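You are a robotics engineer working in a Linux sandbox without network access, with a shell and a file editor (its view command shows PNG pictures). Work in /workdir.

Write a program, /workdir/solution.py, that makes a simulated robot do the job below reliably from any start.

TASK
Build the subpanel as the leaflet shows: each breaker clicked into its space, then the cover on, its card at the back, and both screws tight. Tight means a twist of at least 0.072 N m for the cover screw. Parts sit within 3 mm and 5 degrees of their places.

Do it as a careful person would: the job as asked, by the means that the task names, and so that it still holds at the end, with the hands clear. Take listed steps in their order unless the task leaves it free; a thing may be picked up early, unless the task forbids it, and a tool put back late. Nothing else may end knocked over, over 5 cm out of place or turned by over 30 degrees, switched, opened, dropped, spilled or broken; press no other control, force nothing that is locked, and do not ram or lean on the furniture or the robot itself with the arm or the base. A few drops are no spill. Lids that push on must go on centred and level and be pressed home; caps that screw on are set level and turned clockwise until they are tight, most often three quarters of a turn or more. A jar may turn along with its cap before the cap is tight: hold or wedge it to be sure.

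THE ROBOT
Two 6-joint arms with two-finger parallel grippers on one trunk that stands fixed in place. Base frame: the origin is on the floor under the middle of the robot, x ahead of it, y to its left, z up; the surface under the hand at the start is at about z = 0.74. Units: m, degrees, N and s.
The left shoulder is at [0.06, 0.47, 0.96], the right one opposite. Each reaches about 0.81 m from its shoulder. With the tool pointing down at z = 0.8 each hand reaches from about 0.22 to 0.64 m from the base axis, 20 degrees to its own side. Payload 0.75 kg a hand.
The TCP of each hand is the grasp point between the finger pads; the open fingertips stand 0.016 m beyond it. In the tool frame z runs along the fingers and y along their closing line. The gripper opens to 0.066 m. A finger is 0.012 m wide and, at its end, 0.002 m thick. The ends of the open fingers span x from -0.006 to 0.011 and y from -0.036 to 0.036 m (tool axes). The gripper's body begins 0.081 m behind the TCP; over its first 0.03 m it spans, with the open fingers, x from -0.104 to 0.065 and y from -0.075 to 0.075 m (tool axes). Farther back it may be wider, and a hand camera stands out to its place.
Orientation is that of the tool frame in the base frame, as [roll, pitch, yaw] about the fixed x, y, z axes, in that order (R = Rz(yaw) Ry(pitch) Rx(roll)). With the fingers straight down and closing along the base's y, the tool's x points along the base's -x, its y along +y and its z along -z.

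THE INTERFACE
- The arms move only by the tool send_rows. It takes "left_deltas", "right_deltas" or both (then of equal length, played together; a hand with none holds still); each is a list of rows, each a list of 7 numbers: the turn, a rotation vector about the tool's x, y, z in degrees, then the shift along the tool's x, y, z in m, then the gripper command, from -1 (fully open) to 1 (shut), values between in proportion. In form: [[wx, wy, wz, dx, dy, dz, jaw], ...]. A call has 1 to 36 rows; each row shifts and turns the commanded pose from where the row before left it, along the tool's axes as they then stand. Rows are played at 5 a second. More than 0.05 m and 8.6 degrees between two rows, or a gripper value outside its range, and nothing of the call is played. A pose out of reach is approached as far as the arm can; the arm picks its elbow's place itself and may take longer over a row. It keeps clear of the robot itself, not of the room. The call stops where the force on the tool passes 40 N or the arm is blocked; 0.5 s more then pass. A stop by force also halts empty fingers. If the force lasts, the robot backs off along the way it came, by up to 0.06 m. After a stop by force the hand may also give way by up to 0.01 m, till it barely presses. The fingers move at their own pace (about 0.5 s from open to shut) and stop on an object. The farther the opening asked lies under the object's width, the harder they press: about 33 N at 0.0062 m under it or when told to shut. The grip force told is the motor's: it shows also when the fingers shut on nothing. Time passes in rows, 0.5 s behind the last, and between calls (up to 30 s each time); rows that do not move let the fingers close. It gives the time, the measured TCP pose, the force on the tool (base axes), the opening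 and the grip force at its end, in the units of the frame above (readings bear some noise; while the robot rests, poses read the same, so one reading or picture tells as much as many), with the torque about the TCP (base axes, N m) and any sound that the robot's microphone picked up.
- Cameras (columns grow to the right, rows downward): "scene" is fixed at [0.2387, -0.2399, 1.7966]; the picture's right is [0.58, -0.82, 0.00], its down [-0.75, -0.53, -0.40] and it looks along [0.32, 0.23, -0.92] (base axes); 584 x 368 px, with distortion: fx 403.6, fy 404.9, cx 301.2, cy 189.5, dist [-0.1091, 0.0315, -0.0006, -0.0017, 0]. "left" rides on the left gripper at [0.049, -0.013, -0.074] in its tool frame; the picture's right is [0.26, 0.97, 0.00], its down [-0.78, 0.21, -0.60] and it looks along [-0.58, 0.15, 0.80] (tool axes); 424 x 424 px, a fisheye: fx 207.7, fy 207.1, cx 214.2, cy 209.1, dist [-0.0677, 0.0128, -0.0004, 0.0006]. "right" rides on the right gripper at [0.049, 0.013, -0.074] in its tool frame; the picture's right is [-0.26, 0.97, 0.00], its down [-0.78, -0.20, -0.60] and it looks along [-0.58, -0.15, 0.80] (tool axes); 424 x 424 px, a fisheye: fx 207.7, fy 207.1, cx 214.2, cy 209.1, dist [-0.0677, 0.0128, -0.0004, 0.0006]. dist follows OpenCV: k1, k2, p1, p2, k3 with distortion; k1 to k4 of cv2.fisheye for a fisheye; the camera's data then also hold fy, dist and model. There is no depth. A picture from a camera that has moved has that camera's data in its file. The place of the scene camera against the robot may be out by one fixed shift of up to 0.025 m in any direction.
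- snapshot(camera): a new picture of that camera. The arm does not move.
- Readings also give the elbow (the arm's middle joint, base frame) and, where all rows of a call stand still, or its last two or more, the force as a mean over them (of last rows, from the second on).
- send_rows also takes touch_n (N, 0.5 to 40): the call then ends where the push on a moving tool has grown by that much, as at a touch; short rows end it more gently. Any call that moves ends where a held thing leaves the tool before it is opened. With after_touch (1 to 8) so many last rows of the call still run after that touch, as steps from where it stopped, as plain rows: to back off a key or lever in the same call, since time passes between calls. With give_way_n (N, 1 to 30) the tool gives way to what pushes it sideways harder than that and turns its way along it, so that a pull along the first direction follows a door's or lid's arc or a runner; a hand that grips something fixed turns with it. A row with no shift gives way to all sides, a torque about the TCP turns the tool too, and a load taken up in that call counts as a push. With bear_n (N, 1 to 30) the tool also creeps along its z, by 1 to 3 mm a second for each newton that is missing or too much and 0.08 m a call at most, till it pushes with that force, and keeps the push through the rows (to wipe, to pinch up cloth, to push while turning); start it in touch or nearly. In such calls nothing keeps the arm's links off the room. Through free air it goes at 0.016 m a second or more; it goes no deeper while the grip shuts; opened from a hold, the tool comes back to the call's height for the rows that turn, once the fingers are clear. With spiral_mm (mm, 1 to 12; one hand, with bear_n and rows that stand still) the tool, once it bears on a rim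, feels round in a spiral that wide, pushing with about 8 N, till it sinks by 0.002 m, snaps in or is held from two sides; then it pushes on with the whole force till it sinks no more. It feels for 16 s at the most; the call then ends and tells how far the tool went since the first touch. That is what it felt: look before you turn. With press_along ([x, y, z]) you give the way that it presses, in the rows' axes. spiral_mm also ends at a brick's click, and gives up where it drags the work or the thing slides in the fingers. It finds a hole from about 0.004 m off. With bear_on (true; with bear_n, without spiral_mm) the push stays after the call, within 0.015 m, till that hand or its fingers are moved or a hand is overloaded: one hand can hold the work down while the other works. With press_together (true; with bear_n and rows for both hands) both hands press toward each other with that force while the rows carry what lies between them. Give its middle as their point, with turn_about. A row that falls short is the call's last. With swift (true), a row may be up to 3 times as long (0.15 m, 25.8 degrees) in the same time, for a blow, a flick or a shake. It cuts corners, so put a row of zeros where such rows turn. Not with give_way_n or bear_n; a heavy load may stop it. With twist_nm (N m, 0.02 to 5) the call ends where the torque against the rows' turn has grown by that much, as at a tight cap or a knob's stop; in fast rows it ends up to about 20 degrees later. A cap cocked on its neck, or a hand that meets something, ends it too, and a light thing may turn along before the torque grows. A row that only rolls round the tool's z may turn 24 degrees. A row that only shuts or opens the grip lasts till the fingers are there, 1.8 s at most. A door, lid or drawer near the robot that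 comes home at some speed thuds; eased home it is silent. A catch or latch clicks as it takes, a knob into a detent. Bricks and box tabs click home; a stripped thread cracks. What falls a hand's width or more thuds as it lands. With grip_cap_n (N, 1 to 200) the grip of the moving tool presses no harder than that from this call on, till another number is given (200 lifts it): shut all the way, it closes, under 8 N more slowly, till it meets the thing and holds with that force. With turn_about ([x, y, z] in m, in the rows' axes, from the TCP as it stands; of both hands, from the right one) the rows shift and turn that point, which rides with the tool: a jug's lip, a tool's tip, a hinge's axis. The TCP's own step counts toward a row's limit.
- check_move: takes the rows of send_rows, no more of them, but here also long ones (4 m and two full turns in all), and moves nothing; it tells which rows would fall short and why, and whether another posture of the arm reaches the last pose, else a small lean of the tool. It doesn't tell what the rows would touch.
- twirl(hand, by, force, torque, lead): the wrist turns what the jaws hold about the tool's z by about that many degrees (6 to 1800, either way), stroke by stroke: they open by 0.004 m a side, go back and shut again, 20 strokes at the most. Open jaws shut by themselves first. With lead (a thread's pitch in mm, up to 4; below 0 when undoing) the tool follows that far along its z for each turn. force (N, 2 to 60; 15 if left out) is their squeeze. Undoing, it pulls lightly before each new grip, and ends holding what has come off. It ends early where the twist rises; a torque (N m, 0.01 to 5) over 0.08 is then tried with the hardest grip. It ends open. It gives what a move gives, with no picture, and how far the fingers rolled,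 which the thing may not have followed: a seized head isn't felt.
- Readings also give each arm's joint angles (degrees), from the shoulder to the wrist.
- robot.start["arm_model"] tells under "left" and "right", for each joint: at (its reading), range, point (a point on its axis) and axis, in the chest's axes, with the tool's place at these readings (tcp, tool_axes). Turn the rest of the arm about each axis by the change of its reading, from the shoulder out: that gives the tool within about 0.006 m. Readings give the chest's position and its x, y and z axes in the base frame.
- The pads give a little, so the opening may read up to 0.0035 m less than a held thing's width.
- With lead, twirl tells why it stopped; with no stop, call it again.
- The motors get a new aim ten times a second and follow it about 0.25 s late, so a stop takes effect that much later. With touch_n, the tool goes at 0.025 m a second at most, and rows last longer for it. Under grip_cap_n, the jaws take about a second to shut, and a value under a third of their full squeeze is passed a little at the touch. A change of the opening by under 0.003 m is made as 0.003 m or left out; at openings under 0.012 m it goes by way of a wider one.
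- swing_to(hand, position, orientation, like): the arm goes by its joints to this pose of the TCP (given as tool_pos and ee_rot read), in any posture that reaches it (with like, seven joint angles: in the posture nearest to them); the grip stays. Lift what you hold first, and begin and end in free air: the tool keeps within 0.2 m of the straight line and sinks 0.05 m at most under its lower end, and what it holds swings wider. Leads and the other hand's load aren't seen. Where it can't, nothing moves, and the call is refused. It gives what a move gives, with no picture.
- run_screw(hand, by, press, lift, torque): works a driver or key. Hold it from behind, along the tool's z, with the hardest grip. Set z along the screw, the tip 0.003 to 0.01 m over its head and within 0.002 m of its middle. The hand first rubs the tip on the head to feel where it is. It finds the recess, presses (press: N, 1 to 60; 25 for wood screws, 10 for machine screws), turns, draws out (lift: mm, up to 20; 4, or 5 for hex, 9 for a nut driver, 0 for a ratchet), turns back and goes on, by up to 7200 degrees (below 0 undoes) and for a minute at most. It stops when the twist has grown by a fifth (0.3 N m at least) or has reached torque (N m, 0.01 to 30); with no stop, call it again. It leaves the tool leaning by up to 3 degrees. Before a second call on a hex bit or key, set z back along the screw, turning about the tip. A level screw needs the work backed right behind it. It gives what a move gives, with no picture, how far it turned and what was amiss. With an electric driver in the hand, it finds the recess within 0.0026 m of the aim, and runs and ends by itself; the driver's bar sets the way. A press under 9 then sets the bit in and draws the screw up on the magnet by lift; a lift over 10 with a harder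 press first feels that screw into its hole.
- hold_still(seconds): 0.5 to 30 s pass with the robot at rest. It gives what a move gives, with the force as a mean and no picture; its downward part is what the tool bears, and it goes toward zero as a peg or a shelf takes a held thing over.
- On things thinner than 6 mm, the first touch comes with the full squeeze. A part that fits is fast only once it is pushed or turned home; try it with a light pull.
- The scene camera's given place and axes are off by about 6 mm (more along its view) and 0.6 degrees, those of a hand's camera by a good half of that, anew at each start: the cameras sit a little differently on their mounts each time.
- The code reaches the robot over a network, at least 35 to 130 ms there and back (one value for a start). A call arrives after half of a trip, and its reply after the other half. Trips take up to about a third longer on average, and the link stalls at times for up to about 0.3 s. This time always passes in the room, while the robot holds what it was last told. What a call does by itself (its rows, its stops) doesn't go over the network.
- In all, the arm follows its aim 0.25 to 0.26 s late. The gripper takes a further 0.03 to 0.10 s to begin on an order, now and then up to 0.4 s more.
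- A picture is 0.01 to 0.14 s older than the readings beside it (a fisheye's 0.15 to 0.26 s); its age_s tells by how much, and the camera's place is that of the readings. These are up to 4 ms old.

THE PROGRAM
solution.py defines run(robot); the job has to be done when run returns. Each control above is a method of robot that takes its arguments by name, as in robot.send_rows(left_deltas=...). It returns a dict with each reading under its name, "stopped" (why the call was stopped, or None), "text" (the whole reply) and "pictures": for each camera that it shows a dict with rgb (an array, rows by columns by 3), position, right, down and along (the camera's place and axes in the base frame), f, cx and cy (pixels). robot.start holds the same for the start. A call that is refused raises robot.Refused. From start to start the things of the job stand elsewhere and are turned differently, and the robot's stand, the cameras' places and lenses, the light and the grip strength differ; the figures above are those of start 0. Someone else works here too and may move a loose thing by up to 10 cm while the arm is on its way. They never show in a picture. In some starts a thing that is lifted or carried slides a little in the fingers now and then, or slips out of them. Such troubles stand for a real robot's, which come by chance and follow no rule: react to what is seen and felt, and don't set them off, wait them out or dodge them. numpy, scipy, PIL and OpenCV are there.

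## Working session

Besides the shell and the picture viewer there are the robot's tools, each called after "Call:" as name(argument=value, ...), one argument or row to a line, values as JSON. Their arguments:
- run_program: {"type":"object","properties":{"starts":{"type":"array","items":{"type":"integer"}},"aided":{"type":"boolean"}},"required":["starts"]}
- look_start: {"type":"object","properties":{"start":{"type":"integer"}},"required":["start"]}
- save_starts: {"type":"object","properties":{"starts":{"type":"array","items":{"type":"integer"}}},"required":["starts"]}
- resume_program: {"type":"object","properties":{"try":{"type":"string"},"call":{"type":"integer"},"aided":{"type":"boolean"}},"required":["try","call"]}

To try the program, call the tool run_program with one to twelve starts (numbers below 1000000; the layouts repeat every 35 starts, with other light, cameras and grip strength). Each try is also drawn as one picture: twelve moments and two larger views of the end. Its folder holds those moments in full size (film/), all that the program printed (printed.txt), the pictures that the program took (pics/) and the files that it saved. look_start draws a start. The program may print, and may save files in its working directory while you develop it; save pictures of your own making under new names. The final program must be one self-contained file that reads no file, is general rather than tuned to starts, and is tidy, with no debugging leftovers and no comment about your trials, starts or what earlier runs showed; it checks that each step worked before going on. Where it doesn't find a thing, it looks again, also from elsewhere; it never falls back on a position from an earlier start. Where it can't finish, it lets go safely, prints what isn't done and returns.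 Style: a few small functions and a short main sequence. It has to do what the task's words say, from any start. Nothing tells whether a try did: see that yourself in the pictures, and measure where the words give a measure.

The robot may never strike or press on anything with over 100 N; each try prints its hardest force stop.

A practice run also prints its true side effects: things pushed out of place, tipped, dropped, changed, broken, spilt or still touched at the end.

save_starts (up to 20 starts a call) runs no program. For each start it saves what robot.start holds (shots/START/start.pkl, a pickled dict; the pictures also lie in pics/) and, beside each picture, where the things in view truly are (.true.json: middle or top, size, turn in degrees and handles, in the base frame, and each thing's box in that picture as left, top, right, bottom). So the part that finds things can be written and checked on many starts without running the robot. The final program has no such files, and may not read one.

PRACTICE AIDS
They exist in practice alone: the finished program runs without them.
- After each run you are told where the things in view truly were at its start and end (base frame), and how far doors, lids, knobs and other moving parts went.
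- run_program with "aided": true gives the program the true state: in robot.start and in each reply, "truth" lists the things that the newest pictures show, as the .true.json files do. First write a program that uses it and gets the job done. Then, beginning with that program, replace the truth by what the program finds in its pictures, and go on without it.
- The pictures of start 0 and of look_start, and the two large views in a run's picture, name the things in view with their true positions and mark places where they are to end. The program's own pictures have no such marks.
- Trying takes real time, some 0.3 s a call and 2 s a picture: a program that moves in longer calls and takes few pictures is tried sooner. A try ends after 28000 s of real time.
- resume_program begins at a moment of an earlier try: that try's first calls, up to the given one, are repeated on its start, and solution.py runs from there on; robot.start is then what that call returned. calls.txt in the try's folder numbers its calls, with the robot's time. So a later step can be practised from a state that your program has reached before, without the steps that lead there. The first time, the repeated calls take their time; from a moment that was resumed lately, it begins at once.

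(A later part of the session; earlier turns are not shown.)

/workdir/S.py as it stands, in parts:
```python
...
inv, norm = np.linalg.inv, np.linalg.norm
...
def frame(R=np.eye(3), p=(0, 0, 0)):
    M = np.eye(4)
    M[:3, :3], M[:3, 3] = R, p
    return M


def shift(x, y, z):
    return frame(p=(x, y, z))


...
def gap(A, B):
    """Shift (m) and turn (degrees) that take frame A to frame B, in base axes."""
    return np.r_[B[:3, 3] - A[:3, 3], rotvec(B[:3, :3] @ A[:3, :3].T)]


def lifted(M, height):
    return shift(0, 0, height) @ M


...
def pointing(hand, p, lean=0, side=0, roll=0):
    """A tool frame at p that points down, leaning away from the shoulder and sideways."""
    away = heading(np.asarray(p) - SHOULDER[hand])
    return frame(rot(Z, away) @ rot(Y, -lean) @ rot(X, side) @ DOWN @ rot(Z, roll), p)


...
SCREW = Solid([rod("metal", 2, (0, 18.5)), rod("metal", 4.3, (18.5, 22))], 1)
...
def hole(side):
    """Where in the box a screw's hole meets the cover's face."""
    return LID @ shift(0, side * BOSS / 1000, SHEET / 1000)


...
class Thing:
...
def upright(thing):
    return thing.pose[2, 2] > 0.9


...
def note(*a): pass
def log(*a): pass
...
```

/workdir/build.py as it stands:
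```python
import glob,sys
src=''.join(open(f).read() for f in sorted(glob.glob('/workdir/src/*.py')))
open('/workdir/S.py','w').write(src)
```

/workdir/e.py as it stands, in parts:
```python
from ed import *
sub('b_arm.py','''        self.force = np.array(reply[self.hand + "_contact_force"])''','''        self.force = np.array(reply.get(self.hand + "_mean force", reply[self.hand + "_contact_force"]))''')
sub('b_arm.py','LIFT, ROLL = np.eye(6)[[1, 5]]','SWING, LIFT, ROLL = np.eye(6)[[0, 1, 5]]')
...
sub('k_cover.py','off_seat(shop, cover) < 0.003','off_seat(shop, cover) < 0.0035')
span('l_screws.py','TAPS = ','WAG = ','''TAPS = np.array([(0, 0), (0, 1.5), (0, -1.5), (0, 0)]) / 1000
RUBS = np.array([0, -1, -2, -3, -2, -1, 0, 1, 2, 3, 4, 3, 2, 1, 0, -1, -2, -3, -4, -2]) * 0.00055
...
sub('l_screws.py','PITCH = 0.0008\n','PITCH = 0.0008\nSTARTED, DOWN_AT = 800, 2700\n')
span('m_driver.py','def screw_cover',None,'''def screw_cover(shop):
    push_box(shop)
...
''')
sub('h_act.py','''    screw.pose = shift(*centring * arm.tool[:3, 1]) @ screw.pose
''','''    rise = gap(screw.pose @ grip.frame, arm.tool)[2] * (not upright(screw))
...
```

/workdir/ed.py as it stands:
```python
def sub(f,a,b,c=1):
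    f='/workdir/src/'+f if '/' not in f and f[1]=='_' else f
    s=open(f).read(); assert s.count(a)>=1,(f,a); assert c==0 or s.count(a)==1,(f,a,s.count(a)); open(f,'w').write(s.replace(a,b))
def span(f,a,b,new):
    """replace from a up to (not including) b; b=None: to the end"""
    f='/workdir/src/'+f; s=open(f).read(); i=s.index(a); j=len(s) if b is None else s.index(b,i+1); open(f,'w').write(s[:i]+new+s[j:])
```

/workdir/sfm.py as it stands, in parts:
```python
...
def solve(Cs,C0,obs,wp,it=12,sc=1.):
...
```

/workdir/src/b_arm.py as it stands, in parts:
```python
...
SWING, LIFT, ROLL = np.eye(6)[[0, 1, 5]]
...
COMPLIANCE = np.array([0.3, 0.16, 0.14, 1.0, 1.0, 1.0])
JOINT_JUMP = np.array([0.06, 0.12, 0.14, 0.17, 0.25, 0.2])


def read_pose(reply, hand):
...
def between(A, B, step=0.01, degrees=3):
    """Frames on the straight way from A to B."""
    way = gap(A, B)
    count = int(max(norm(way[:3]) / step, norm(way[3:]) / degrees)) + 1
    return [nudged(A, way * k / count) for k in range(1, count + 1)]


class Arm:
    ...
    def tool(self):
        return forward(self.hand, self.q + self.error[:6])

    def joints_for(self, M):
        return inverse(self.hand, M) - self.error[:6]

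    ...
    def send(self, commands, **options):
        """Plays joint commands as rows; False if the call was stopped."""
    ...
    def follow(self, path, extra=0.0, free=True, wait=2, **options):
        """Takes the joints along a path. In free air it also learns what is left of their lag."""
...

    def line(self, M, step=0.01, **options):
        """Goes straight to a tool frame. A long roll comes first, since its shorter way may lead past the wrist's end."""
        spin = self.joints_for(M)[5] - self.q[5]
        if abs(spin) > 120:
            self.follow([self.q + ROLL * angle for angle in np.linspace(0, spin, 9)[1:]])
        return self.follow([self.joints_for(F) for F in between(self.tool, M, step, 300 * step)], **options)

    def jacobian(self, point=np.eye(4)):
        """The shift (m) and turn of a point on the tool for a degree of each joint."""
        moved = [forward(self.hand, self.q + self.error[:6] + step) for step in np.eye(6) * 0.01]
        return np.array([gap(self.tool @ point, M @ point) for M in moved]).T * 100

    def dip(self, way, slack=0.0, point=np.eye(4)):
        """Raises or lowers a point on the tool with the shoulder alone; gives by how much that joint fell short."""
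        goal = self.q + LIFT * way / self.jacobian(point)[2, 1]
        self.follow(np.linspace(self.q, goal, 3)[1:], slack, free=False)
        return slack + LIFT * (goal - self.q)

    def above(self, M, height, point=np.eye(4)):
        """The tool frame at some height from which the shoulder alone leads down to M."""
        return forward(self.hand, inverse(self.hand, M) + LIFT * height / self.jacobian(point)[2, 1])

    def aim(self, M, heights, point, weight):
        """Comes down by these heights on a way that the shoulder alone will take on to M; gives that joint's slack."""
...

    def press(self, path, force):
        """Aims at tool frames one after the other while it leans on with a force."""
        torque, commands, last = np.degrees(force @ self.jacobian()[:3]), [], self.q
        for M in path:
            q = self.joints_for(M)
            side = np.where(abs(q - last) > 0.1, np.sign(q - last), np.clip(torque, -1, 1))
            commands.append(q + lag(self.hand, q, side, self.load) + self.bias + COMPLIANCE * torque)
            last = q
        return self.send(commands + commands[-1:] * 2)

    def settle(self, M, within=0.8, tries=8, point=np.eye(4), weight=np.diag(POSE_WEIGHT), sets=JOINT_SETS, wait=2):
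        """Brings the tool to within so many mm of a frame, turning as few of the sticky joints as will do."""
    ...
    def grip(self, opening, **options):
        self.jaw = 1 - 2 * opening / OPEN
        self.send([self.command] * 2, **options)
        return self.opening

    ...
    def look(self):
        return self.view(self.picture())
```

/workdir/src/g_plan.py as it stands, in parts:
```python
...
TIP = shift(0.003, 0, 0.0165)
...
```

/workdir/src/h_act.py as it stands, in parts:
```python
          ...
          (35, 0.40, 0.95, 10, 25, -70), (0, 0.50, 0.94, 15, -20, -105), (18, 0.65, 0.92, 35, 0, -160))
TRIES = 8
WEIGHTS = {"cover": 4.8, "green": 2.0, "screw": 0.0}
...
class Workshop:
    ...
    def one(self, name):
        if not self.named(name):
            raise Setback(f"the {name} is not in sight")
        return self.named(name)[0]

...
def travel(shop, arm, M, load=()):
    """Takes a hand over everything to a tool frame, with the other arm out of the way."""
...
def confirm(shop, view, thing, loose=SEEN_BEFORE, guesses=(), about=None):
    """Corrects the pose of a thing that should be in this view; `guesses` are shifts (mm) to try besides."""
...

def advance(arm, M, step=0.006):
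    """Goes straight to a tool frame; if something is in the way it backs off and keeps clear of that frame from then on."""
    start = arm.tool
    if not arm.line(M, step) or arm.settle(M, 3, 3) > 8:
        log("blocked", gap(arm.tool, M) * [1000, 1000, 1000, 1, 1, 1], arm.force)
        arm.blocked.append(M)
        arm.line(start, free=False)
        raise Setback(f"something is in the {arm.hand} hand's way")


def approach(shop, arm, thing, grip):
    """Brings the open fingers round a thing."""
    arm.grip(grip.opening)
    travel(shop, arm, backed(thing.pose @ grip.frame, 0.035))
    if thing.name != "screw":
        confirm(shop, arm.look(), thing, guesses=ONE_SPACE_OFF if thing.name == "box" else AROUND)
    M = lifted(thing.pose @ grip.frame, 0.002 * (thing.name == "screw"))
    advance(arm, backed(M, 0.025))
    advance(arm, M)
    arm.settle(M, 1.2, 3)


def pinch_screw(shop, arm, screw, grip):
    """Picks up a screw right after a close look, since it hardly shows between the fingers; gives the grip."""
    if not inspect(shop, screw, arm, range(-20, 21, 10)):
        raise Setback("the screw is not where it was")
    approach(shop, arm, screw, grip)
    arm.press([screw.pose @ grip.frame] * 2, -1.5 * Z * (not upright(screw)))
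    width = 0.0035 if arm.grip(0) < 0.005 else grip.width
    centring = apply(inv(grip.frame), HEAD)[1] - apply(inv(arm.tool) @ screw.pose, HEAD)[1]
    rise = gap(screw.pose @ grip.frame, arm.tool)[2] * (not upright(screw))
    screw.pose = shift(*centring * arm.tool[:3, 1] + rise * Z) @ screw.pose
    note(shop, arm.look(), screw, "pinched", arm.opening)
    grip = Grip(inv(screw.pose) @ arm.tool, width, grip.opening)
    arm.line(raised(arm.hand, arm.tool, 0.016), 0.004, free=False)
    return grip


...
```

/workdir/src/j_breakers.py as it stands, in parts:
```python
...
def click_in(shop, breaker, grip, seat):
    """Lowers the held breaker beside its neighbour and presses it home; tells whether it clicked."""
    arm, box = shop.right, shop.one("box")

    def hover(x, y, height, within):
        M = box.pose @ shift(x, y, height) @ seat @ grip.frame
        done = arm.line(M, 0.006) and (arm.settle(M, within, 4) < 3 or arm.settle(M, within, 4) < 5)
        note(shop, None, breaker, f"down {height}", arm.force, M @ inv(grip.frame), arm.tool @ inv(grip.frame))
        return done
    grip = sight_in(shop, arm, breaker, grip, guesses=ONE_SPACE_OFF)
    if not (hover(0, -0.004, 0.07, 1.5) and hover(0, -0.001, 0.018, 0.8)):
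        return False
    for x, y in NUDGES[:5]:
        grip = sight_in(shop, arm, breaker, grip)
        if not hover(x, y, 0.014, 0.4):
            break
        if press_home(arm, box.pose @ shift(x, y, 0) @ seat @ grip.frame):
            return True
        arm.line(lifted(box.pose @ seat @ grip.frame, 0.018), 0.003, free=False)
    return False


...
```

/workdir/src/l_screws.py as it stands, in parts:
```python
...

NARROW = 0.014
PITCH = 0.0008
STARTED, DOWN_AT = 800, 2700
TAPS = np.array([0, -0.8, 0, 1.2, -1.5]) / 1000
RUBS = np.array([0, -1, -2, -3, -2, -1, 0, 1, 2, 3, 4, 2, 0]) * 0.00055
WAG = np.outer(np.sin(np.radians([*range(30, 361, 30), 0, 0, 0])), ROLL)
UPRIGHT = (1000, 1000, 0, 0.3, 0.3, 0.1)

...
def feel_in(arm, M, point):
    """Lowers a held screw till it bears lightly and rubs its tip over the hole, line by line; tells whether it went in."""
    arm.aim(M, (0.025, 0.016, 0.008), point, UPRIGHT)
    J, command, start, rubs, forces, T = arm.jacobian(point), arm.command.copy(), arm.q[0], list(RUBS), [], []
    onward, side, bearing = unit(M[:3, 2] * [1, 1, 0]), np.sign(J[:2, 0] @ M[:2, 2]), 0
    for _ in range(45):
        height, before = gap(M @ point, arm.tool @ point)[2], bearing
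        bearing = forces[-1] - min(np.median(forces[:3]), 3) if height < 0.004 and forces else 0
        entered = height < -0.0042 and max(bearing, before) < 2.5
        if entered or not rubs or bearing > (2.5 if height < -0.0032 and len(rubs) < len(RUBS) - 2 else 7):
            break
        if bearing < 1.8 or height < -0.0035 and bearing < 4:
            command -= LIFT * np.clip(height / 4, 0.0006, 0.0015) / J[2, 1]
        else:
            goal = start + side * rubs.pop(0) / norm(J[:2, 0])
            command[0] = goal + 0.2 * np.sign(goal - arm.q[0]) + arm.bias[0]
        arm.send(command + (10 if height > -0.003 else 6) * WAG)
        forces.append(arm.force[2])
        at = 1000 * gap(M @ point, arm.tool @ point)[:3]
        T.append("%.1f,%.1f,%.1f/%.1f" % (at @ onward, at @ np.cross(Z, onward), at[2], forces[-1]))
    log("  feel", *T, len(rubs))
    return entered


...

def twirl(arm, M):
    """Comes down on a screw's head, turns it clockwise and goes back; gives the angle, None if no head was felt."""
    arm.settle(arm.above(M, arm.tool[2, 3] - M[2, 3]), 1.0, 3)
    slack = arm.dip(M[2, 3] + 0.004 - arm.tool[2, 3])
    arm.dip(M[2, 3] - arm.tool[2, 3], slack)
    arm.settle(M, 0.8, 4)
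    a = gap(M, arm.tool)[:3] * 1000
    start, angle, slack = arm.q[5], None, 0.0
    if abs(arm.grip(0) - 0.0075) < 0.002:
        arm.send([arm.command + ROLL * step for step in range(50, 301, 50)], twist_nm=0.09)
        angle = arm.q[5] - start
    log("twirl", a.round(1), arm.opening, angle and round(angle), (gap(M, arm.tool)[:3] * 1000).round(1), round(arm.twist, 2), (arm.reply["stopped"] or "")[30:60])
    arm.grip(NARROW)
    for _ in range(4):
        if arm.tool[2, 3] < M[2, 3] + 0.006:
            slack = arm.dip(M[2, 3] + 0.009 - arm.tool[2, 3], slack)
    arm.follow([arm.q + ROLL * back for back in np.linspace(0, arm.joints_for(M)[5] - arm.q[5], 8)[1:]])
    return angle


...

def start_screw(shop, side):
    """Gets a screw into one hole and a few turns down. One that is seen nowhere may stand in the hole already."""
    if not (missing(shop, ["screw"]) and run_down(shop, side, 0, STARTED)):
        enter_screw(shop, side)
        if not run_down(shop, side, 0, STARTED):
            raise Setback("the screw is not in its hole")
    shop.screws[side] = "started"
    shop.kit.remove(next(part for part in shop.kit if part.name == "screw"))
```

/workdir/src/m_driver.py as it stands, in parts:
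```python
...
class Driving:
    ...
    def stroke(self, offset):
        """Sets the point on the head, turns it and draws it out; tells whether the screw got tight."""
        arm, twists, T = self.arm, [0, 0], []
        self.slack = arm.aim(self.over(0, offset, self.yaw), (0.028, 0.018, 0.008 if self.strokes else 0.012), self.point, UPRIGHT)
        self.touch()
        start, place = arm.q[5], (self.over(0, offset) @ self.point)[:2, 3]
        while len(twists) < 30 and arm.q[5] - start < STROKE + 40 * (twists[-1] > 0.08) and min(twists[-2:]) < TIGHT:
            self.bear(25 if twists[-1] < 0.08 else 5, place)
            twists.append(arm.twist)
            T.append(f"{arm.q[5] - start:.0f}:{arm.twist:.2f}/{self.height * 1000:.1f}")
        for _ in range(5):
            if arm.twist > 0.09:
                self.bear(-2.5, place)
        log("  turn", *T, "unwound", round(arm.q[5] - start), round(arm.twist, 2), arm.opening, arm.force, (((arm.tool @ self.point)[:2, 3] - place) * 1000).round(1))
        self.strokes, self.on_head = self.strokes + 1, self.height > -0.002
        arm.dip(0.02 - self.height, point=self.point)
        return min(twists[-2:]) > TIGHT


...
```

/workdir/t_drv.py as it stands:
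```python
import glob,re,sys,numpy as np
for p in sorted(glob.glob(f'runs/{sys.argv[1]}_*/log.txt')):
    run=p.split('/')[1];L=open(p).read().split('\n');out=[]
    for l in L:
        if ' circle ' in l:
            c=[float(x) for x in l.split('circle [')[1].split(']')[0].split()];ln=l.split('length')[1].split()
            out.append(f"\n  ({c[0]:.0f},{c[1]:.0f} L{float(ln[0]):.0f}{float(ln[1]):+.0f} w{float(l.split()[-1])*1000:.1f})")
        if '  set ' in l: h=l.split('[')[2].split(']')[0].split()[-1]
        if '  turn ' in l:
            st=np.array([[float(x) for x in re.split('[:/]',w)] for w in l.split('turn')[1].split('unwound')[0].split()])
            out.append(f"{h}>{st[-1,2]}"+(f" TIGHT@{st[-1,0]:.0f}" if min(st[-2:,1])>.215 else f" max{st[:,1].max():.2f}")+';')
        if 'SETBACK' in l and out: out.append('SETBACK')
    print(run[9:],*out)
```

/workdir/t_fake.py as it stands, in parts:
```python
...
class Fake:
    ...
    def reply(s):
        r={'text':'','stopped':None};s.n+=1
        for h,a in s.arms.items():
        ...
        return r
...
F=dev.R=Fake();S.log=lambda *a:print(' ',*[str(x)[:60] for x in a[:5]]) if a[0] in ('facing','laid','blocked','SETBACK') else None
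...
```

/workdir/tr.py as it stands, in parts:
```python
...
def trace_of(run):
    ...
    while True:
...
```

View /workdir/v/a.png

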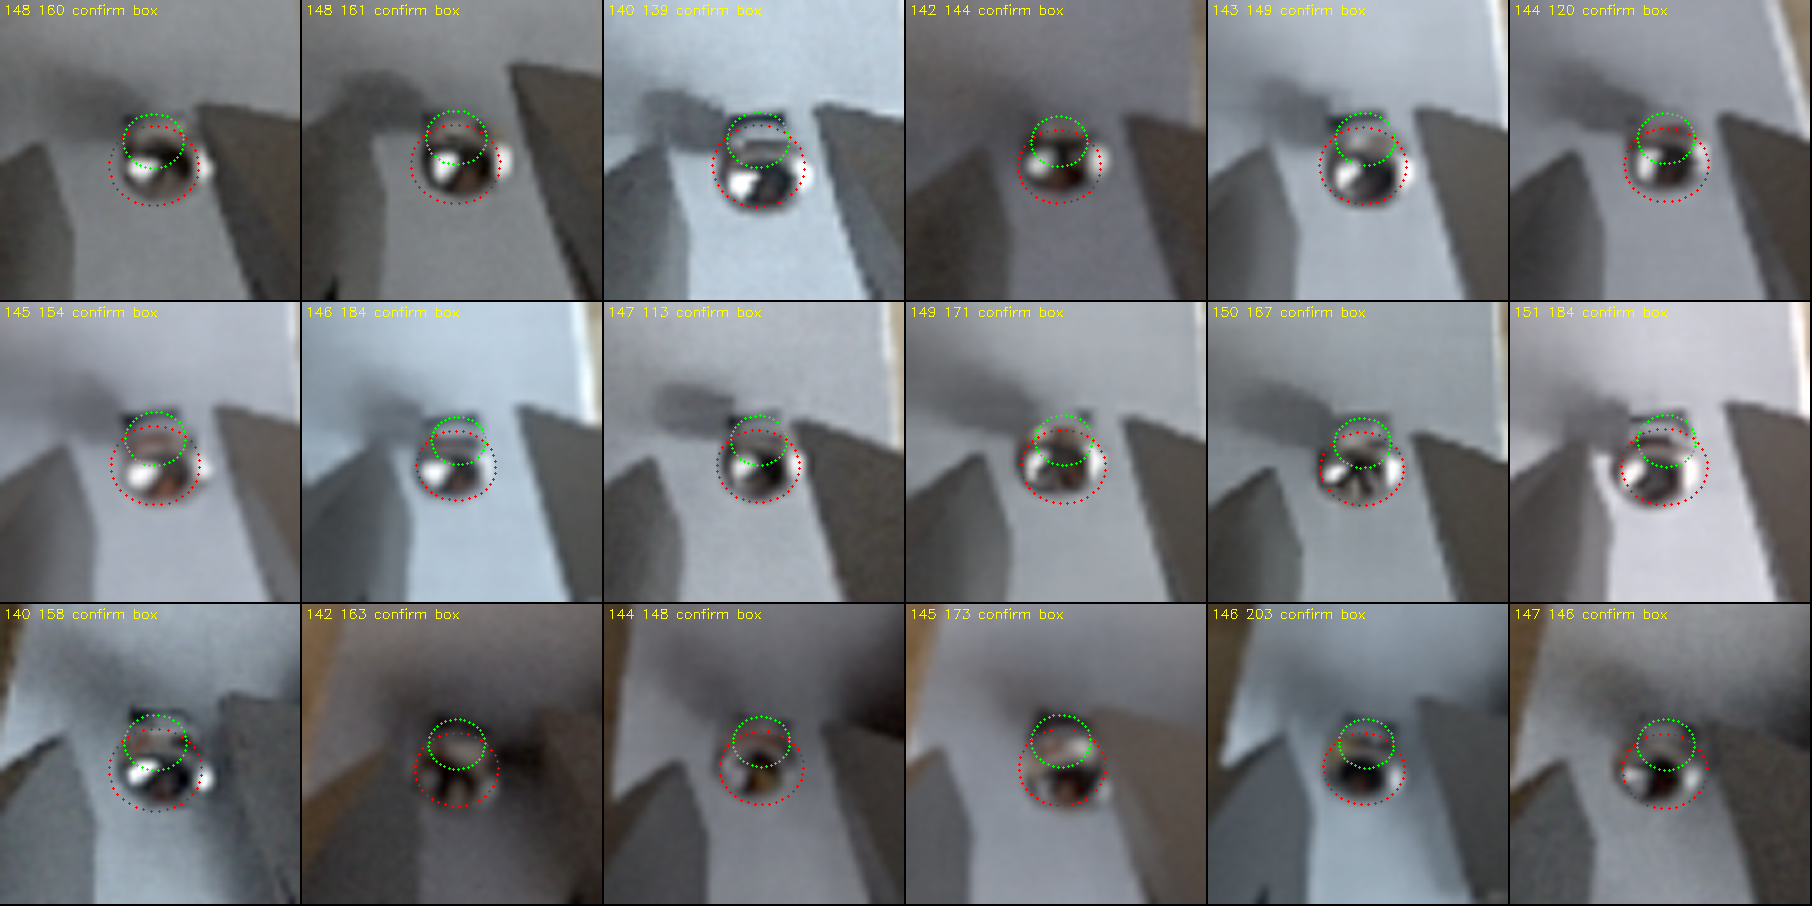

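```bash
cd /workdir && sed -n 294,320p runs/053_start147/log.txt | cut -c1-190; cat tr.py; python3 - <<'E'
from tr import *
import numpy as np
T=trace_of('053_start147')
for t in T:
    if 1012<=t[0]<=1028:
        r=t[3];a=t[2]
        print(t[0],t[1],len(a.get('right_deltas',[])),np.round(r['right_tool_pos'],4),r.get('right_mean force',r['right_contact_force']),r['right_width'],r['right_ee_rot'])
E
```

```text
[985 2046s] confirm box 0.4633 [ 0.  -0.2 -0.  -0.  -0.  -0. ] v153
[994 2064s] twirl [0.4 0.3 0.1] 0.0074 299 [0.1 0.1 0. ] 0.0 
[999 2077s] confirm box 0.463 [-0.5 -0.2  0.   0.   0.   0.2] v154
[1006 2093s] twirl [ 0.5 -0.2 -0.3] 0.0073 299 [ 0.8 -0.  -1. ] 0.04 
[1011 2106s] confirm box 0.4861 [ 0.1 -0.1  0.1 -0.  -0.   0. ] v155
[1019 2116s]    !! send_rows stopped in row 5 (right hand): the force on the tool passed its limit at 40 N (the readings are from after the stop); the commanded pose is now the measured one
[1019 2116s] twirl [ 0.2 -0.4  0.4] 0.0067 20 [-0.4  1.   1.2] 0.0  the force on the tool passed 
[1025 2124s] confirm box 0.4948 [ 0.1 -0.  -0.2  0.   0.  -0. ] v156
[1027 2127s]    !! send_rows stopped in row 3 (right hand): the force on the tool passed its limit at 40 N (the readings are from after the stop); the commanded pose is now the measured one
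[1033 2137s]    !! send_rows stopped in row 11 (right hand): the held thing left the tool; the commanded pose is now the measured one
[1033 2137s] twirl [-0.4  0.2  0.4] 0.0 91 [ 4.1 -4.7 -0.5] -0.02 : the held thing left the tool
[1038 2145s] run down screw 2107.8087  v157
[1043 2151s] confirm box 0.5343 [-1.1  0.2 -0.1  0.   0.1 -0.1] v158
[1046 2154s] confirm box 0.3963 [ 0.  -0.1  0.2  0.1  0.  -0. ] v159
[1056 2174s] twirl [ 0.2  0.1 -0.5] 0.0076 300 [ 0.3  0.1 -0.5] -0.01 
[1062 2188s] confirm box 0.44 [-0.  -0.2 -0.1 -0.  -0.  -0. ] v160
[1068 2203s] twirl [ 0.1  0.5 -0.4] 0.0076 300 [ 0.4  0.2 -1. ] 0.0 
[1073 2216s] confirm box 0.4217 [-0.3  0.  -0.3  0.   0.  -0. ] v161
[1082 2236s] twirl [-0.5 -0.4 -0.4] 0.0074 300 [-0.4 -1.  -0.7] 0.02 
[1088 2250s] confirm box 0.4376 [-0.2 -0.4  0.2  0.  -0.  -0.2] v162
[1095 2265s] twirl [ 0.3 -0.3  0.3] 0.0076 300 [ 0.3 -0.  -0.6] 0.03 
[1100 2278s] confirm box 0.3875 [-0.2 -0.4  0.  -0.   0.  -0.1] v163
[1110 2293s]    !! send_rows stopped in row 16 (right hand): the force on the tool passed its limit at 40 N (the readings are from after the stop); the commanded pose is now the measured one
[1110 2293s] twirl [-1.1 -0.  -0.2] 0.0 112 [-0.5  1.2  1.6] -0.01 : the force on the tool passed
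[1115 2301s] confirm box 0.4137 [-0.3 -0.   0.   0.  -0.  -0. ] v164
[1121 2311s]    !! send_rows stopped in row 8 (right hand): the torque grew by the amount asked; the commanded pose is now the measured one
[1121 2311s] twirl [ 0.5  0.6 -0.4] 0.0074 50 [-0.   2.3  0.8] -0.17  the torque grew by the amount
from S import *
import pickle,re,glob
np.set_printoptions(precision=3,suppress=True,linewidth=200)
def trace_of(run):
    f=open(f'/workdir/runs/{run}/trace.pk','rb');T=[]
    while True:
        try:T.append(pickle.load(f))
        except EOFError:return T
def rows_frames(e):
    n,k,a,r,cmd=e
    hand='left' if 'left_deltas' in a else 'right'
    if not cmd: return hand,None
    M=forward(hand,dict(cmd)[hand]);F=[]
    for row in a[hand+'_deltas']:
        M=M@frame(turn(row[:3]),row[3:6]);F.append(M)
    return hand,F
1012 send_rows 3 [ 0.325 -0.041  0.848] [2.93, 4.32, -0.94] 0.0144 [-179.5, -2.6, 25.0]
1013 send_rows 4 [ 0.323 -0.042  0.838] [-1.06, -2.27, 1.41] 0.0144 [179.8, -1.9, 25.0]
1014 send_rows 4 [ 0.323 -0.042  0.837] [0.1, -0.12, 2.12] 0.0144 [179.8, -1.8, 25.0]
1015 send_rows 3 [ 0.322 -0.044  0.836] [0.75, 1.55, 1.86] 0.0144 [179.6, -1.6, 25.0]
1016 send_rows 3 [ 0.323 -0.045  0.833] [-2.0, -2.58, 1.5] 0.0144 [179.4, -1.3, 24.8]
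1017 send_rows 3 [ 0.324 -0.045  0.836] [3.54, 6.66, -0.98] 0.0144 [179.9, -1.6, 24.6]
1018 send_rows 2 [ 0.324 -0.044  0.836] [3.23, 6.46, -0.67] 0.0076 [-180.0, -1.6, 24.6]
1019 send_rows 36 [ 0.324 -0.043  0.837] [1.2, 1.4, 2.4] 0.0067 [-179.2, -1.6, 4.8]
1020 send_rows 2 [ 0.324 -0.044  0.837] [-1.17, -1.35, 0.0] 0.0137 [-179.3, -1.6, 5.3]
1021 send_rows 4 [ 0.324 -0.044  0.837] [0.56, 1.79, -1.33] 0.0137 [-179.3, -1.5, 5.4]
1022 send_rows 4 [ 0.324 -0.043  0.838] [2.82, 4.39, -1.99] 0.0137 [-179.3, -1.8, 5.3]
1023 send_rows 4 [ 0.324 -0.042  0.844] [0.62, 2.11, -2.98] 0.0137 [-178.6, -2.0, 5.4]
1024 send_rows 9 [ 0.324 -0.042  0.847] [1.66, 2.76, -2.35] 0.0137 [-179.3, -2.5, 25.3]Traceback (most recent call last):
  File "<stdin>", line 7, in <module>
KeyError: 'right_tool_pos'
```

```bash
cd /workdir && export OMP_NUM_THREADS=1; python3 t_drv.py 053 | cut -c1-170 | head -90
```

```text
140 
  (9,-2 L170+0 w31.1) -2.7>-0.0 TIGHT@37; 
  (7,0 L170+3 w31.1) 0.2>-1.1 TIGHT@107;
141 
  (9,0 L170-2 w31.2) 3.4>-0.3 max0.03; -3.4>-3.2 TIGHT@32; 
  (11,1 L168-0 w30.9) 2.6>-1.6 TIGHT@37;
142 
  (-3,-1 L170-10 w28.1) 
  (-2,-1 L160-1 w28.1) SETBACK 
  (5,-4 L170-2 w29.0) 3.7>-1.3 TIGHT@112; 
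  (5,-0 L168+4 w28.4) 2.6>-0.2 TIGHT@67;
143 
  (5,0 L170+5 w31.2) 1.3>-1.1 TIGHT@79; 
  (5,0 L176+4 w31.2) 1.7>-1.0 TIGHT@87;
144 
  (5,7 L170-3 w31.2) -4.>-0.0 max0.08; -0.4>-0.2 max0.07; -0.5>-0.4 max0.08; 
  (5,4 L168-2 w31.3) 2.1>-2.4 TIGHT@151; 
  (5,3 L166+0 w31.3) 0.2>-1.0 TIGHT@53;
145 
  (9,3 L170+1 w31.2) -1.7>-0.0 max0.04; -0.>0.1 max0.02; 3.4>-3.8 max0.07; 
  (8,4 L171-0 w31.2) 1.8>-2.1 max0.03; 
  (8,3 L171+0 w31.2) -0.8>-0.9 TIGHT@53; 
  (8,2 L172-0 w31.2) 0.>-0.9 TIGHT@86;
146 
  (9,0 L169-0 w31.1) 2.8>-1.0 TIGHT@78; 
  (8,0 L168+2 w31.1) 4.1>-1.0 TIGHT@108;
147 
  (2,12 L170-6 w32.3) 3.3>-1.5 TIGHT@106; 
  (1,10 L165+0 w32.1) 4.5>-1.8 max0.03; -2.2>-3.3 TIGHT@53;
148 
  (8,-0 L169-3 w31.2) 2.6>-1.1 TIGHT@55;
149 
  (6,-11 L170-4 w31.8) 2.8>-4.2 max0.05; 
  (12,-8 L166-0 w31.6) 
  (1,-8 L165-0 w31.5) 1.1>-1.4 TIGHT@128; 
  (0,-8 L165-0 w31.5) 2.>-1.8 max0.02; 1.>-4.3 max0.06; 
  (8,-8 L165-0 w31.5) 1.7>-1.1 max0.06; 1.>-0.1 max0.06; -4.3>-5.0 max0.08; 
  (16,-7 L165-1 w31.4) 
  (3,-6 L165-1 w31.4) 3.7>0.1 max0.05; -0.1>-3.1 TIGHT@147;
150 
  (3,-6 L170-4 w31.5) 3.4>-1.1 TIGHT@57; 
  (1,-6 L166-0 w31.5) 4.>-1.9 TIGHT@145;
151
```

```bash
cd /workdir && cp -r src src_053 && python3 - <<'E'
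from ed import *
sub('b_arm.py','''JOINT_JUMP = np.array([0.06, 0.12, 0.14, 0.17, 0.25, 0.2])
''','''JOINT_JUMP = np.array([0.06, 0.12, 0.14, 0.17, 0.25, 0.2])
WAG = np.outer(np.sin(np.radians([*range(30, 361, 30), 0, 0, 0])), ROLL)
''')
sub('l_screws.py','''WAG = np.outer(np.sin(np.radians([*range(30, 361, 30), 0, 0, 0])), ROLL)
''','')
sub('b_arm.py','''    def press(self, path, force):''','''    def steady(self, M, point):
        """Wags the wrist, which frees the sticking joints, and steers a point on the tool back onto its way down to M."""
        command = self.command.copy()
        for _ in range(8):
            self.send(command + 10 * WAG)
            J = self.jacobian(point)[:3, [0, 4, 1]]
            steps = np.linalg.solve(J, gap(self.tool @ point, M @ point)[:3])[:2]
            log("   steady", (1000 * J[:, :2] @ steps).round(1), steps.round(2), round(1000 * gap(M @ point, self.tool @ point)[2], 1), self.force)
            if norm(J[:2, :2] @ steps) < 0.0006:
                break
            command[[0, 4]] += np.clip(0.7 * steps, -0.6, 0.6)

    def press(self, path, force):''')
sub('l_screws.py','''    arm.aim(M, (0.025, 0.016, 0.008), point, UPRIGHT)
''','''    arm.aim(lifted(M, 0.001), (0.025, 0.017, 0.009), point, UPRIGHT)
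    arm.steady(lifted(M, 0.001), point)
''')
sub('m_driver.py','''        self.slack = arm.aim(self.over(0, offset, self.yaw), (0.028, 0.018, 0.008 if self.strokes else 0.012), self.point, UPRIGHT)
''','''        M = self.over(0, offset, self.yaw)
        self.slack = arm.aim(M, (0.028, 0.018, 0.009 if self.strokes else 0.012), self.point, UPRIGHT)
        arm.steady(M, self.point)
''')
sub('j_breakers.py','''    if not (hover(0, -0.004, 0.07, 1.5) and hover(0, -0.001, 0.018, 0.8)):''','''    if not (hover(0, -0.004, 0.07, 1.5) and hover(0, -0.004, 0.034, 1.5) and hover(0, -0.001, 0.018, 0.8)):''')
sub('h_act.py','TRIES = 8','TRIES = 14')
sub('h_act.py','''def advance(arm, M, step=0.006):''','''def advance(arm, M, step=0.006, at_most=None):''')
sub('h_act.py','''    if not arm.line(M, step) or arm.settle(M, 3, 3) > 8:''','''    if not arm.line(M, step) or arm.settle(M, 3, 3) > 8 or at_most and arm.settle(M, 1.2, 3) > at_most:''')
sub('h_act.py','''    advance(arm, M)
    arm.settle(M, 1.2, 3)
''','''    advance(arm, M, at_most=6 if grip.width > 0.05 else 10)
''')
sub('h_act.py','''    arm.press([screw.pose @ grip.frame] * 2, -1.5 * Z * (not upright(screw)))
''','''    for depth in [0] if upright(screw) else np.arange(0, 0.008, 0.0015):
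        arm.press([lifted(screw.pose @ grip.frame, -depth)] * 2, -1.5 * Z * (not upright(screw)))
        log("   touch", depth, arm.force, round(1000 * gap(screw.pose @ grip.frame, arm.tool)[2], 1))
        if arm.force[2] > 3:
            break
''')
span('l_screws.py','def twirl(arm, M):','def start_screw','''def twirl(arm, M, sweep):
    """Comes down on a screw's head, turns it clockwise and rises again; gives the angle, None if no head was felt."""
    arm.settle(arm.above(M, arm.tool[2, 3] - M[2, 3]), 1.0, 3)
    slack = arm.dip(M[2, 3] + 0.004 - arm.tool[2, 3])
    arm.dip(M[2, 3] - arm.tool[2, 3], slack)
    arm.settle(M, 0.8, 4)
    a = gap(M, arm.tool)[:3] * 1000
    start, angle, slack = arm.q[5], None, 0.0
    if abs(arm.grip(0) - 0.0075) < 0.002:
        arm.send([arm.command + ROLL * step for step in np.linspace(0, sweep, 7)[1:]], twist_nm=0.09)
        angle = arm.q[5] - start
    log("twirl", a.round(1), arm.opening, angle and round(angle), (gap(M, arm.tool)[:3] * 1000).round(1), round(arm.twist, 2), (arm.reply["stopped"] or "")[30:60])
    arm.grip(ROUND_HEAD)
    for _ in range(4):
        if arm.tool[2, 3] < M[2, 3] + 0.006:
            slack = arm.dip(M[2, 3] + 0.009 - arm.tool[2, 3], slack)
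    return angle


def run_down(shop, side, turned, enough):
    """Turns a screw on with the fingertips, at most till its head meets the cover; tells whether there was one in the hole."""
    arm, box, stops, misses, roll = shop.right, shop.one("box"), 0, 0, -150

    def over(height):
        return pointing(arm.hand, (box.pose @ hole(side))[:3, 3] + (TIP[2, 3] + height) * Z, roll=roll)
    arm.grip(ROUND_HEAD)
    travel(shop, arm, over(0.03))
    confirm(shop, arm.look(), box)
    advance(arm, over(0.013))
    while turned < enough and stops < (2 if turned > 1900 else 4) and misses < 4:
        confirm(shop, arm.look(), box)
        angle = twirl(arm, over(max(0.0013, 0.004 - PITCH * turned / 360 - 0.001 * misses)), 150 - roll)
        if angle is None:
            misses += 1
        else:
            turned, stops = turned + angle, stops + (angle < 130 - roll)
        roll = -60 if angle is None and roll != -60 else -150  # a screw that leans in its hole is caught from the other side
        arm.follow([arm.q + ROLL * back for back in np.linspace(0, arm.joints_for(over(0))[5] - arm.q[5], 8)[1:]])
    arm.line(over(0.04))
    note(shop, arm.look(), Thing("screw", SCREW, box.pose @ hole(side) @ shift(0, 0, -0.0185)), "run down", turned)
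    return turned > STARTED or stops > 1


''')
sub('l_screws.py','NARROW = 0.014\n','NARROW, ROUND_HEAD = 0.014, 0.018\n')
E
python3 build.py; sed -n 1,60p src/g_plan.py; grep -n "def pointing" -A14 src/*.py; cat t_fake.py | head -60
```

```text
# ---------------------------------------------------------------- grips, places and ways

LIMITS = np.array([[-120, -80, 12, -135, 12, -168], [120, 68, 160, 135, 122, 168]])
REACH = 0.596
CLEAR_HEIGHT = BENCH + 0.12
TIP = shift(0.003, 0, 0.0165)
TAB = np.array([-49.6, 0, 14.5])
HEAD = 0.0202 * Z
SPOTS = grid(0.26, 0.62, -0.58, 0.49, 0.02).reshape(-1, 3)

Grip = collections.namedtuple("Grip", "frame width opening")


def pinches(tip, toward, closing, width, spare):
    """The two grips, in a thing's frame (mm), whose fingers point one way and close along another."""
    R = np.array([np.cross(closing, toward), closing, toward]).T
    return [Grip(frame(R @ rot(Z, flip), np.divide(tip, 1000)) @ inv(TIP), width / 1000, min(OPEN, (width + spare) / 1000))
            for flip in (0, 180)]


def leaning(tip, closing, tilts, width, spare, onward=0.0):
    """Grips from above that lean about their closing line; the fingers' lowest corner is level with `tip`."""
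    grips = []
    for tilt in [s * tilt for tilt in tilts for s in ((1, -1) if tilt else (1,))]:
        toward = rot(closing, tilt) @ -Z
        grips += pinches(tip + onward * toward * [1, 1, 0] + 6 * norm(toward[:2]) * Z, toward, closing, width, spare)
    return grips


def nose_grips(breaker, tilts):
    """Grips on the ends of a breaker's nose that keep the fingers off its shoulders."""
    half = 1000 * breaker.solid.half[1]
    depth = min(20, half + 5)
    return [grip for tilt in tilts for grip in leaning(
        (60.3 + depth * max(0, np.tan(np.radians(tilt - 70)))) * Z, X, [tilt], 43, 15, depth - half)]


def end_grips(breaker):
    """Grips across a lying breaker's foot and shoulder."""
    side, half = np.sign(breaker.pose[2, 1]), 1000 * breaker.solid.half[1]
    return [grip for tilt in (30, 20, 45, 55) for end in (1, -1) for grip in pinches(
        (end * (24.5 + 6 * np.cos(np.radians(tilt))), side * (half - 17), 29.3),
        rot(Z, -end * side * tilt) @ (-side * Y), Z, 58.5, 8)]


@functools.lru_cache(None)
def tight_grips(solid):
    """Shallow grips from all sides on the driver's handle or on a breaker's nose, ends and sides."""
    if solid is DRIVER:
        return [grip for z, width in ((60, 32), (40, 30), (82, 32), (10, 25)) for roll in (0, 20, -20, 35, -35)
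                for tilt in (0, 25, -25) for toward in [rot(Z, roll) @ rot(Y, tilt) @ -X]
                for grip in pinches(z * Z + 4 * toward, toward, rot(Z, roll) @ Y, width, 10)]
    half, breaker = 1000 * solid.half[1], Thing("breaker", solid, np.eye(4))
    spots = ([(X, 43, (0, y, z)) for y in (6 - half, 0, half - 6) for z in (64, 68)]
             + [(Z, 58.5, (x, y, 29.3)) for x in (-33, -29, 29, 33) for y in (6 - half, 0, half - 6)]
             + [(Y, 2 * half, (x, 0, z)) for x in (-28, 0, 28) for z in (8, 30, 50, 64) if z < 58 or x == 0])
    grips = [grip for closing, width, spot in spots for angle in range(0, 360, 15)
             for toward in [rot(closing, angle) @ np.roll(closing, 1)] for grip in pinches(spot + 4 * toward, toward, closing, width, 11)]
src/a_geom.py:117:def pointing(hand, p, lean=0, side=0, roll=0):
src/a_geom.py-118-    """A tool frame at p that points down, leaning away from the shoulder and sideways."""
src/a_geom.py-119-    away = heading(np.asarray(p) - SHOULDER[hand])
src/a_geom.py-120-    return frame(rot(Z, away) @ rot(Y, -lean) @ rot(X, side) @ DOWN @ rot(Z, roll), p)
src/a_geom.py-121-
src/a_geom.py-122-
src/a_geom.py-123-# ---------------------------------------------------------------- pictures
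src/a_geom.py-124-
src/a_geom.py-125-class View:
src/a_geom.py-126-    """A hand camera's picture with the camera's frame (x right, y down, z along the view)."""
src/a_geom.py-127-
src/a_geom.py-128-    def __init__(self, picture, hand, q, opening):
src/a_geom.py-129-        self.rgb, self.hand, self.q, self.opening = picture["rgb"], hand, q, opening
src/a_geom.py-130-        self.focal = np.array([picture["f"], picture["fy"]])
src/a_geom.py-131-        self.centre = np.array([picture["cx"], picture["cy"]])
import dev,S,sys,io
from dev import *
class Fake:
    class Refused(Exception): pass
    def __init__(s): s.n=0;s.t=0;s.w={'left':.066,'right':.066};s.width=0.0079
    def bind(s,shop): s.arms={a.hand:a for a in shop.arms};s.cmd={a.hand:forward(a.hand,a.command) for a in shop.arms}
    def reply(s):
        r={'text':'','stopped':None};s.n+=1
        for h,a in s.arms.items():
            q=inverse(h,s.cmd[h]);M=forward(h,q-lag(h,q,a.side,a.load)-a.bias)
            r[h+'_ee_rot']=Rotation.from_matrix(M[:3,:3]).as_euler('xyz',degrees=True);r[h+'_tool_pos']=M[:3,3];r[h+'_width']=s.w[h]
            r[h+'_contact_force']=[0,0,0.];r[h+'_torque']=[0,0,0.]
        return r
    def send_rows(s,**a):
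        for h in HANDS:
            for row in a.get(h+'_deltas',[]):
                s.cmd[h]=s.cmd[h]@frame(turn(row[:3]),row[3:6]);s.w[h]=max(s.width,(1-row[6])/2*.066)
        return s.reply()
    def swing_to(s,hand,position,orientation,like):
        s.cmd[hand]=frame(Rotation.from_euler('xyz',orientation,degrees=True).as_matrix(),position);return s.reply()
F=dev.R=Fake();S.log=lambda *a:print(' ',*[str(x)[:60] for x in a[:5]]) if a[0] in ('facing','laid','blocked','SETBACK') else None
S.note=lambda *a,**k:None;S.checkpoint=S.note
S.confirm=lambda *a,**k:None;S.Arm.look=lambda s:None
def insp(shop,sc,*a):
    if not upright(sc): sc.pose=lifted(sc.pose,BENCH-sc.lowest)
    return True
S.inspect=insp
def held(shop,arm,view,thing,grip): return grip
S.held_as=held
for run in sys.argv[1:]:
    shop=restore(run+'/cp_7');F.bind(shop);shop.one('box').pose=shift(0,-.09,0)@shop.one('box').pose;F.width=.0079
    sc=shop.named('screw')[0];print(run,'upright',upright(sc),sc.middle)
    res=[False,False,True];fi=S.feel_in
    def feel(*a):
        fi(*a);print('   screw at',sc.middle,sc.pose[:3,2],sc.lowest);return res.pop(0)
    S.feel_in=feel;S.enter_screw(shop,1);S.feel_in=fi
    F.width=.0315;S.watch_point=lambda shop,driver,grip,spot:apply(inv(grip.frame),POINT)
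    st=S.Driving.stroke;res=[False,True,False,False,False,False,True]
    S.Driving.stroke=lambda s,o:(st(s,o),res.pop(0))[1]
    d=shop.one('driver');print('driver',d.middle,d.room(shop.others(d),.1))
    S.tighten_screws(shop);S.put_driver_down(shop);S.Driving.stroke=st;print(shop.screws,d.middle,F.n)
```

```bash
cd /workdir && python3 - <<'E'
from ed import *
span('b_arm.py','    def line(self, M','    def jacobian','''    def roll_to(self, M):
        self.follow([self.q + ROLL * angle for angle in np.linspace(0, self.joints_for(M)[5] - self.q[5], 9)[1:]])

    def line(self, M, step=0.01, **options):
        """Goes straight to a tool frame. A long roll comes first, since its shorter way may lead past the wrist's end."""
        if abs(self.joints_for(M)[5] - self.q[5]) > 120:
            self.roll_to(M)
        return self.follow([self.joints_for(F) for F in between(self.tool, M, step, 300 * step)], **options)

''')
span('l_screws.py','def run_down(shop','def start_screw','''def run_down(shop, side, turned, enough):
    """Turns a screw on with the fingertips, at most till its head meets the cover; tells whether there was one in the hole.

    After a miss the fingers come crosswise, which catches a screw that leans in its hole."""
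    arm, box, stops, misses, crosswise = shop.right, shop.one("box"), 0, 0, 0

    def over(height, roll=0):
        return pointing(arm.hand, (box.pose @ hole(side))[:3, 3] + (TIP[2, 3] + height) * Z, roll=roll - SWEEP / 2)
    arm.grip(ROUND_HEAD)
    travel(shop, arm, over(0.03))
    confirm(shop, arm.look(), box)
    advance(arm, over(0.013))
    while turned < enough and stops < (2 if turned > 1900 else 4) and misses < 4:
        confirm(shop, arm.look(), box)
        if crosswise:
            arm.roll_to(over(0, crosswise))
        angle = twirl(arm, over(max(0.0013, 0.004 - PITCH * turned / 360 - 0.001 * misses), crosswise), SWEEP - crosswise)
        arm.roll_to(over(0))
        if angle is None:
            misses, crosswise = misses + 1, 90 - crosswise
        else:
            turned, stops, crosswise = turned + angle, stops + (angle < SWEEP - crosswise - 20), 0
    arm.line(over(0.04))
    note(shop, arm.look(), Thing("screw", SCREW, box.pose @ hole(side) @ shift(0, 0, -0.0185)), "run down", turned)
    return turned > STARTED or stops > 1


''')
sub('l_screws.py','STARTED, DOWN_AT = 800, 2700','SWEEP, STARTED, DOWN_AT = 300, 800, 2700')
E
python3 build.py; export OMP_NUM_THREADS=1; cat >> t_fake.py <<'E'
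    F.width=.0076;ws=[0,0.0076,0,0,.0076,.0076,.0076,.0076];tw=S.twirl
    def tw2(arm,M,sweep):
        F.width=ws.pop(0);q0=arm.q[5];a=tw(arm,M,sweep);print('   twirl',round(q0),sweep,a,round(arm.q[5]));return a
    S.twirl=tw2;print(S.run_down(shop,1,0,800));S.twirl=tw
E
time python3 t_fake.py 052_start124 052_start126 2>&1 | tail -50
```

```text
052_start124 upright True [ 0.6201 -0.4825  0.76  ]
  facing (-0.002, np.float64(22.114217192530063), 190) [40.2357 42.833  75.7803 39.9327 79.7418 60.7425]
   screw at [ 0.621  -0.4823  0.76  ] [0. 0. 1.] 0.7490082700910266
  facing (-0.002, np.float64(21.39299928947789), 150) [40.2634 43.2554 76.3618 41.0134 79.2043 59.88  ]
   screw at [ 0.44   -0.46    0.7435] [ 0.7646 -0.6294  0.1386] 0.74
  facing (-0.002, np.float64(21.39251849325571), 150) [40.2633 43.2553 76.3621 41.0137 79.2041 59.8796]
   screw at [ 0.44   -0.46    0.7435] [ 0.7646 -0.6294  0.1386] 0.74
driver [ 0.2776 -0.5787  0.753 ] 0.018650976127999652
  laid [ 0.1015  0.1877 -0.0003  0.021  -0.0086 -0.0088] [0. 0. 0.]
{-1: 'tight', 1: 'tight'} [ 0.2776 -0.5787  0.753 ] 340
   twirl -149 300 None -149
   twirl -59 210 210.00000000000006 151
   twirl -149 300 None -149
   twirl -59 210 None -59
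   twirl -149 300 300.00000000000006 151
   twirl -149 300 300.00000000000006 151
True
052_start126 upright True [ 0.5466 -0.3679  0.76  ]
  facing (-0.002, np.float64(25.26957453815367), 220) [41.1852 42.3606 75.2863 44.8348 77.503  61.1518]
   screw at [ 0.5519 -0.3664  0.7601] [0. 0. 1.] 0.7491213696827436
  facing (-0.002, np.float64(28.293331507339815), 140) [41.2342 42.8353 76.584  46.4676 76.1059 58.7213]
   screw at [ 0.44   -0.46    0.7435] [0.5474 0.8253 0.1386] 0.74
  facing (-0.002, np.float64(28.291179998729483), 140) [41.2346 42.8352 76.5855 46.4663 76.1029 58.7215]
   screw at [ 0.44   -0.46    0.7435] [0.5474 0.8253 0.1386] 0.74
driver [ 0.2766 -0.5806  0.7492] 0.02072432541370861
  laid [-0.0522  0.0267 -0.074   0.0063  0.0123 -0.    ] [0. 0. 0.]
{-1: 'tight', 1: 'tight'} [ 0.5    -0.52    0.7563] 763
   twirl -152 300 None -152
   twirl -62 210 210.0 148
   twirl -152 300 None -152
   twirl -62 210 None -62
   twirl -152 300 300.0 148
   twirl -152 300 300.0 148
True
real	5m18.182s
user	5m17.815s
sys	0m0.046s
```

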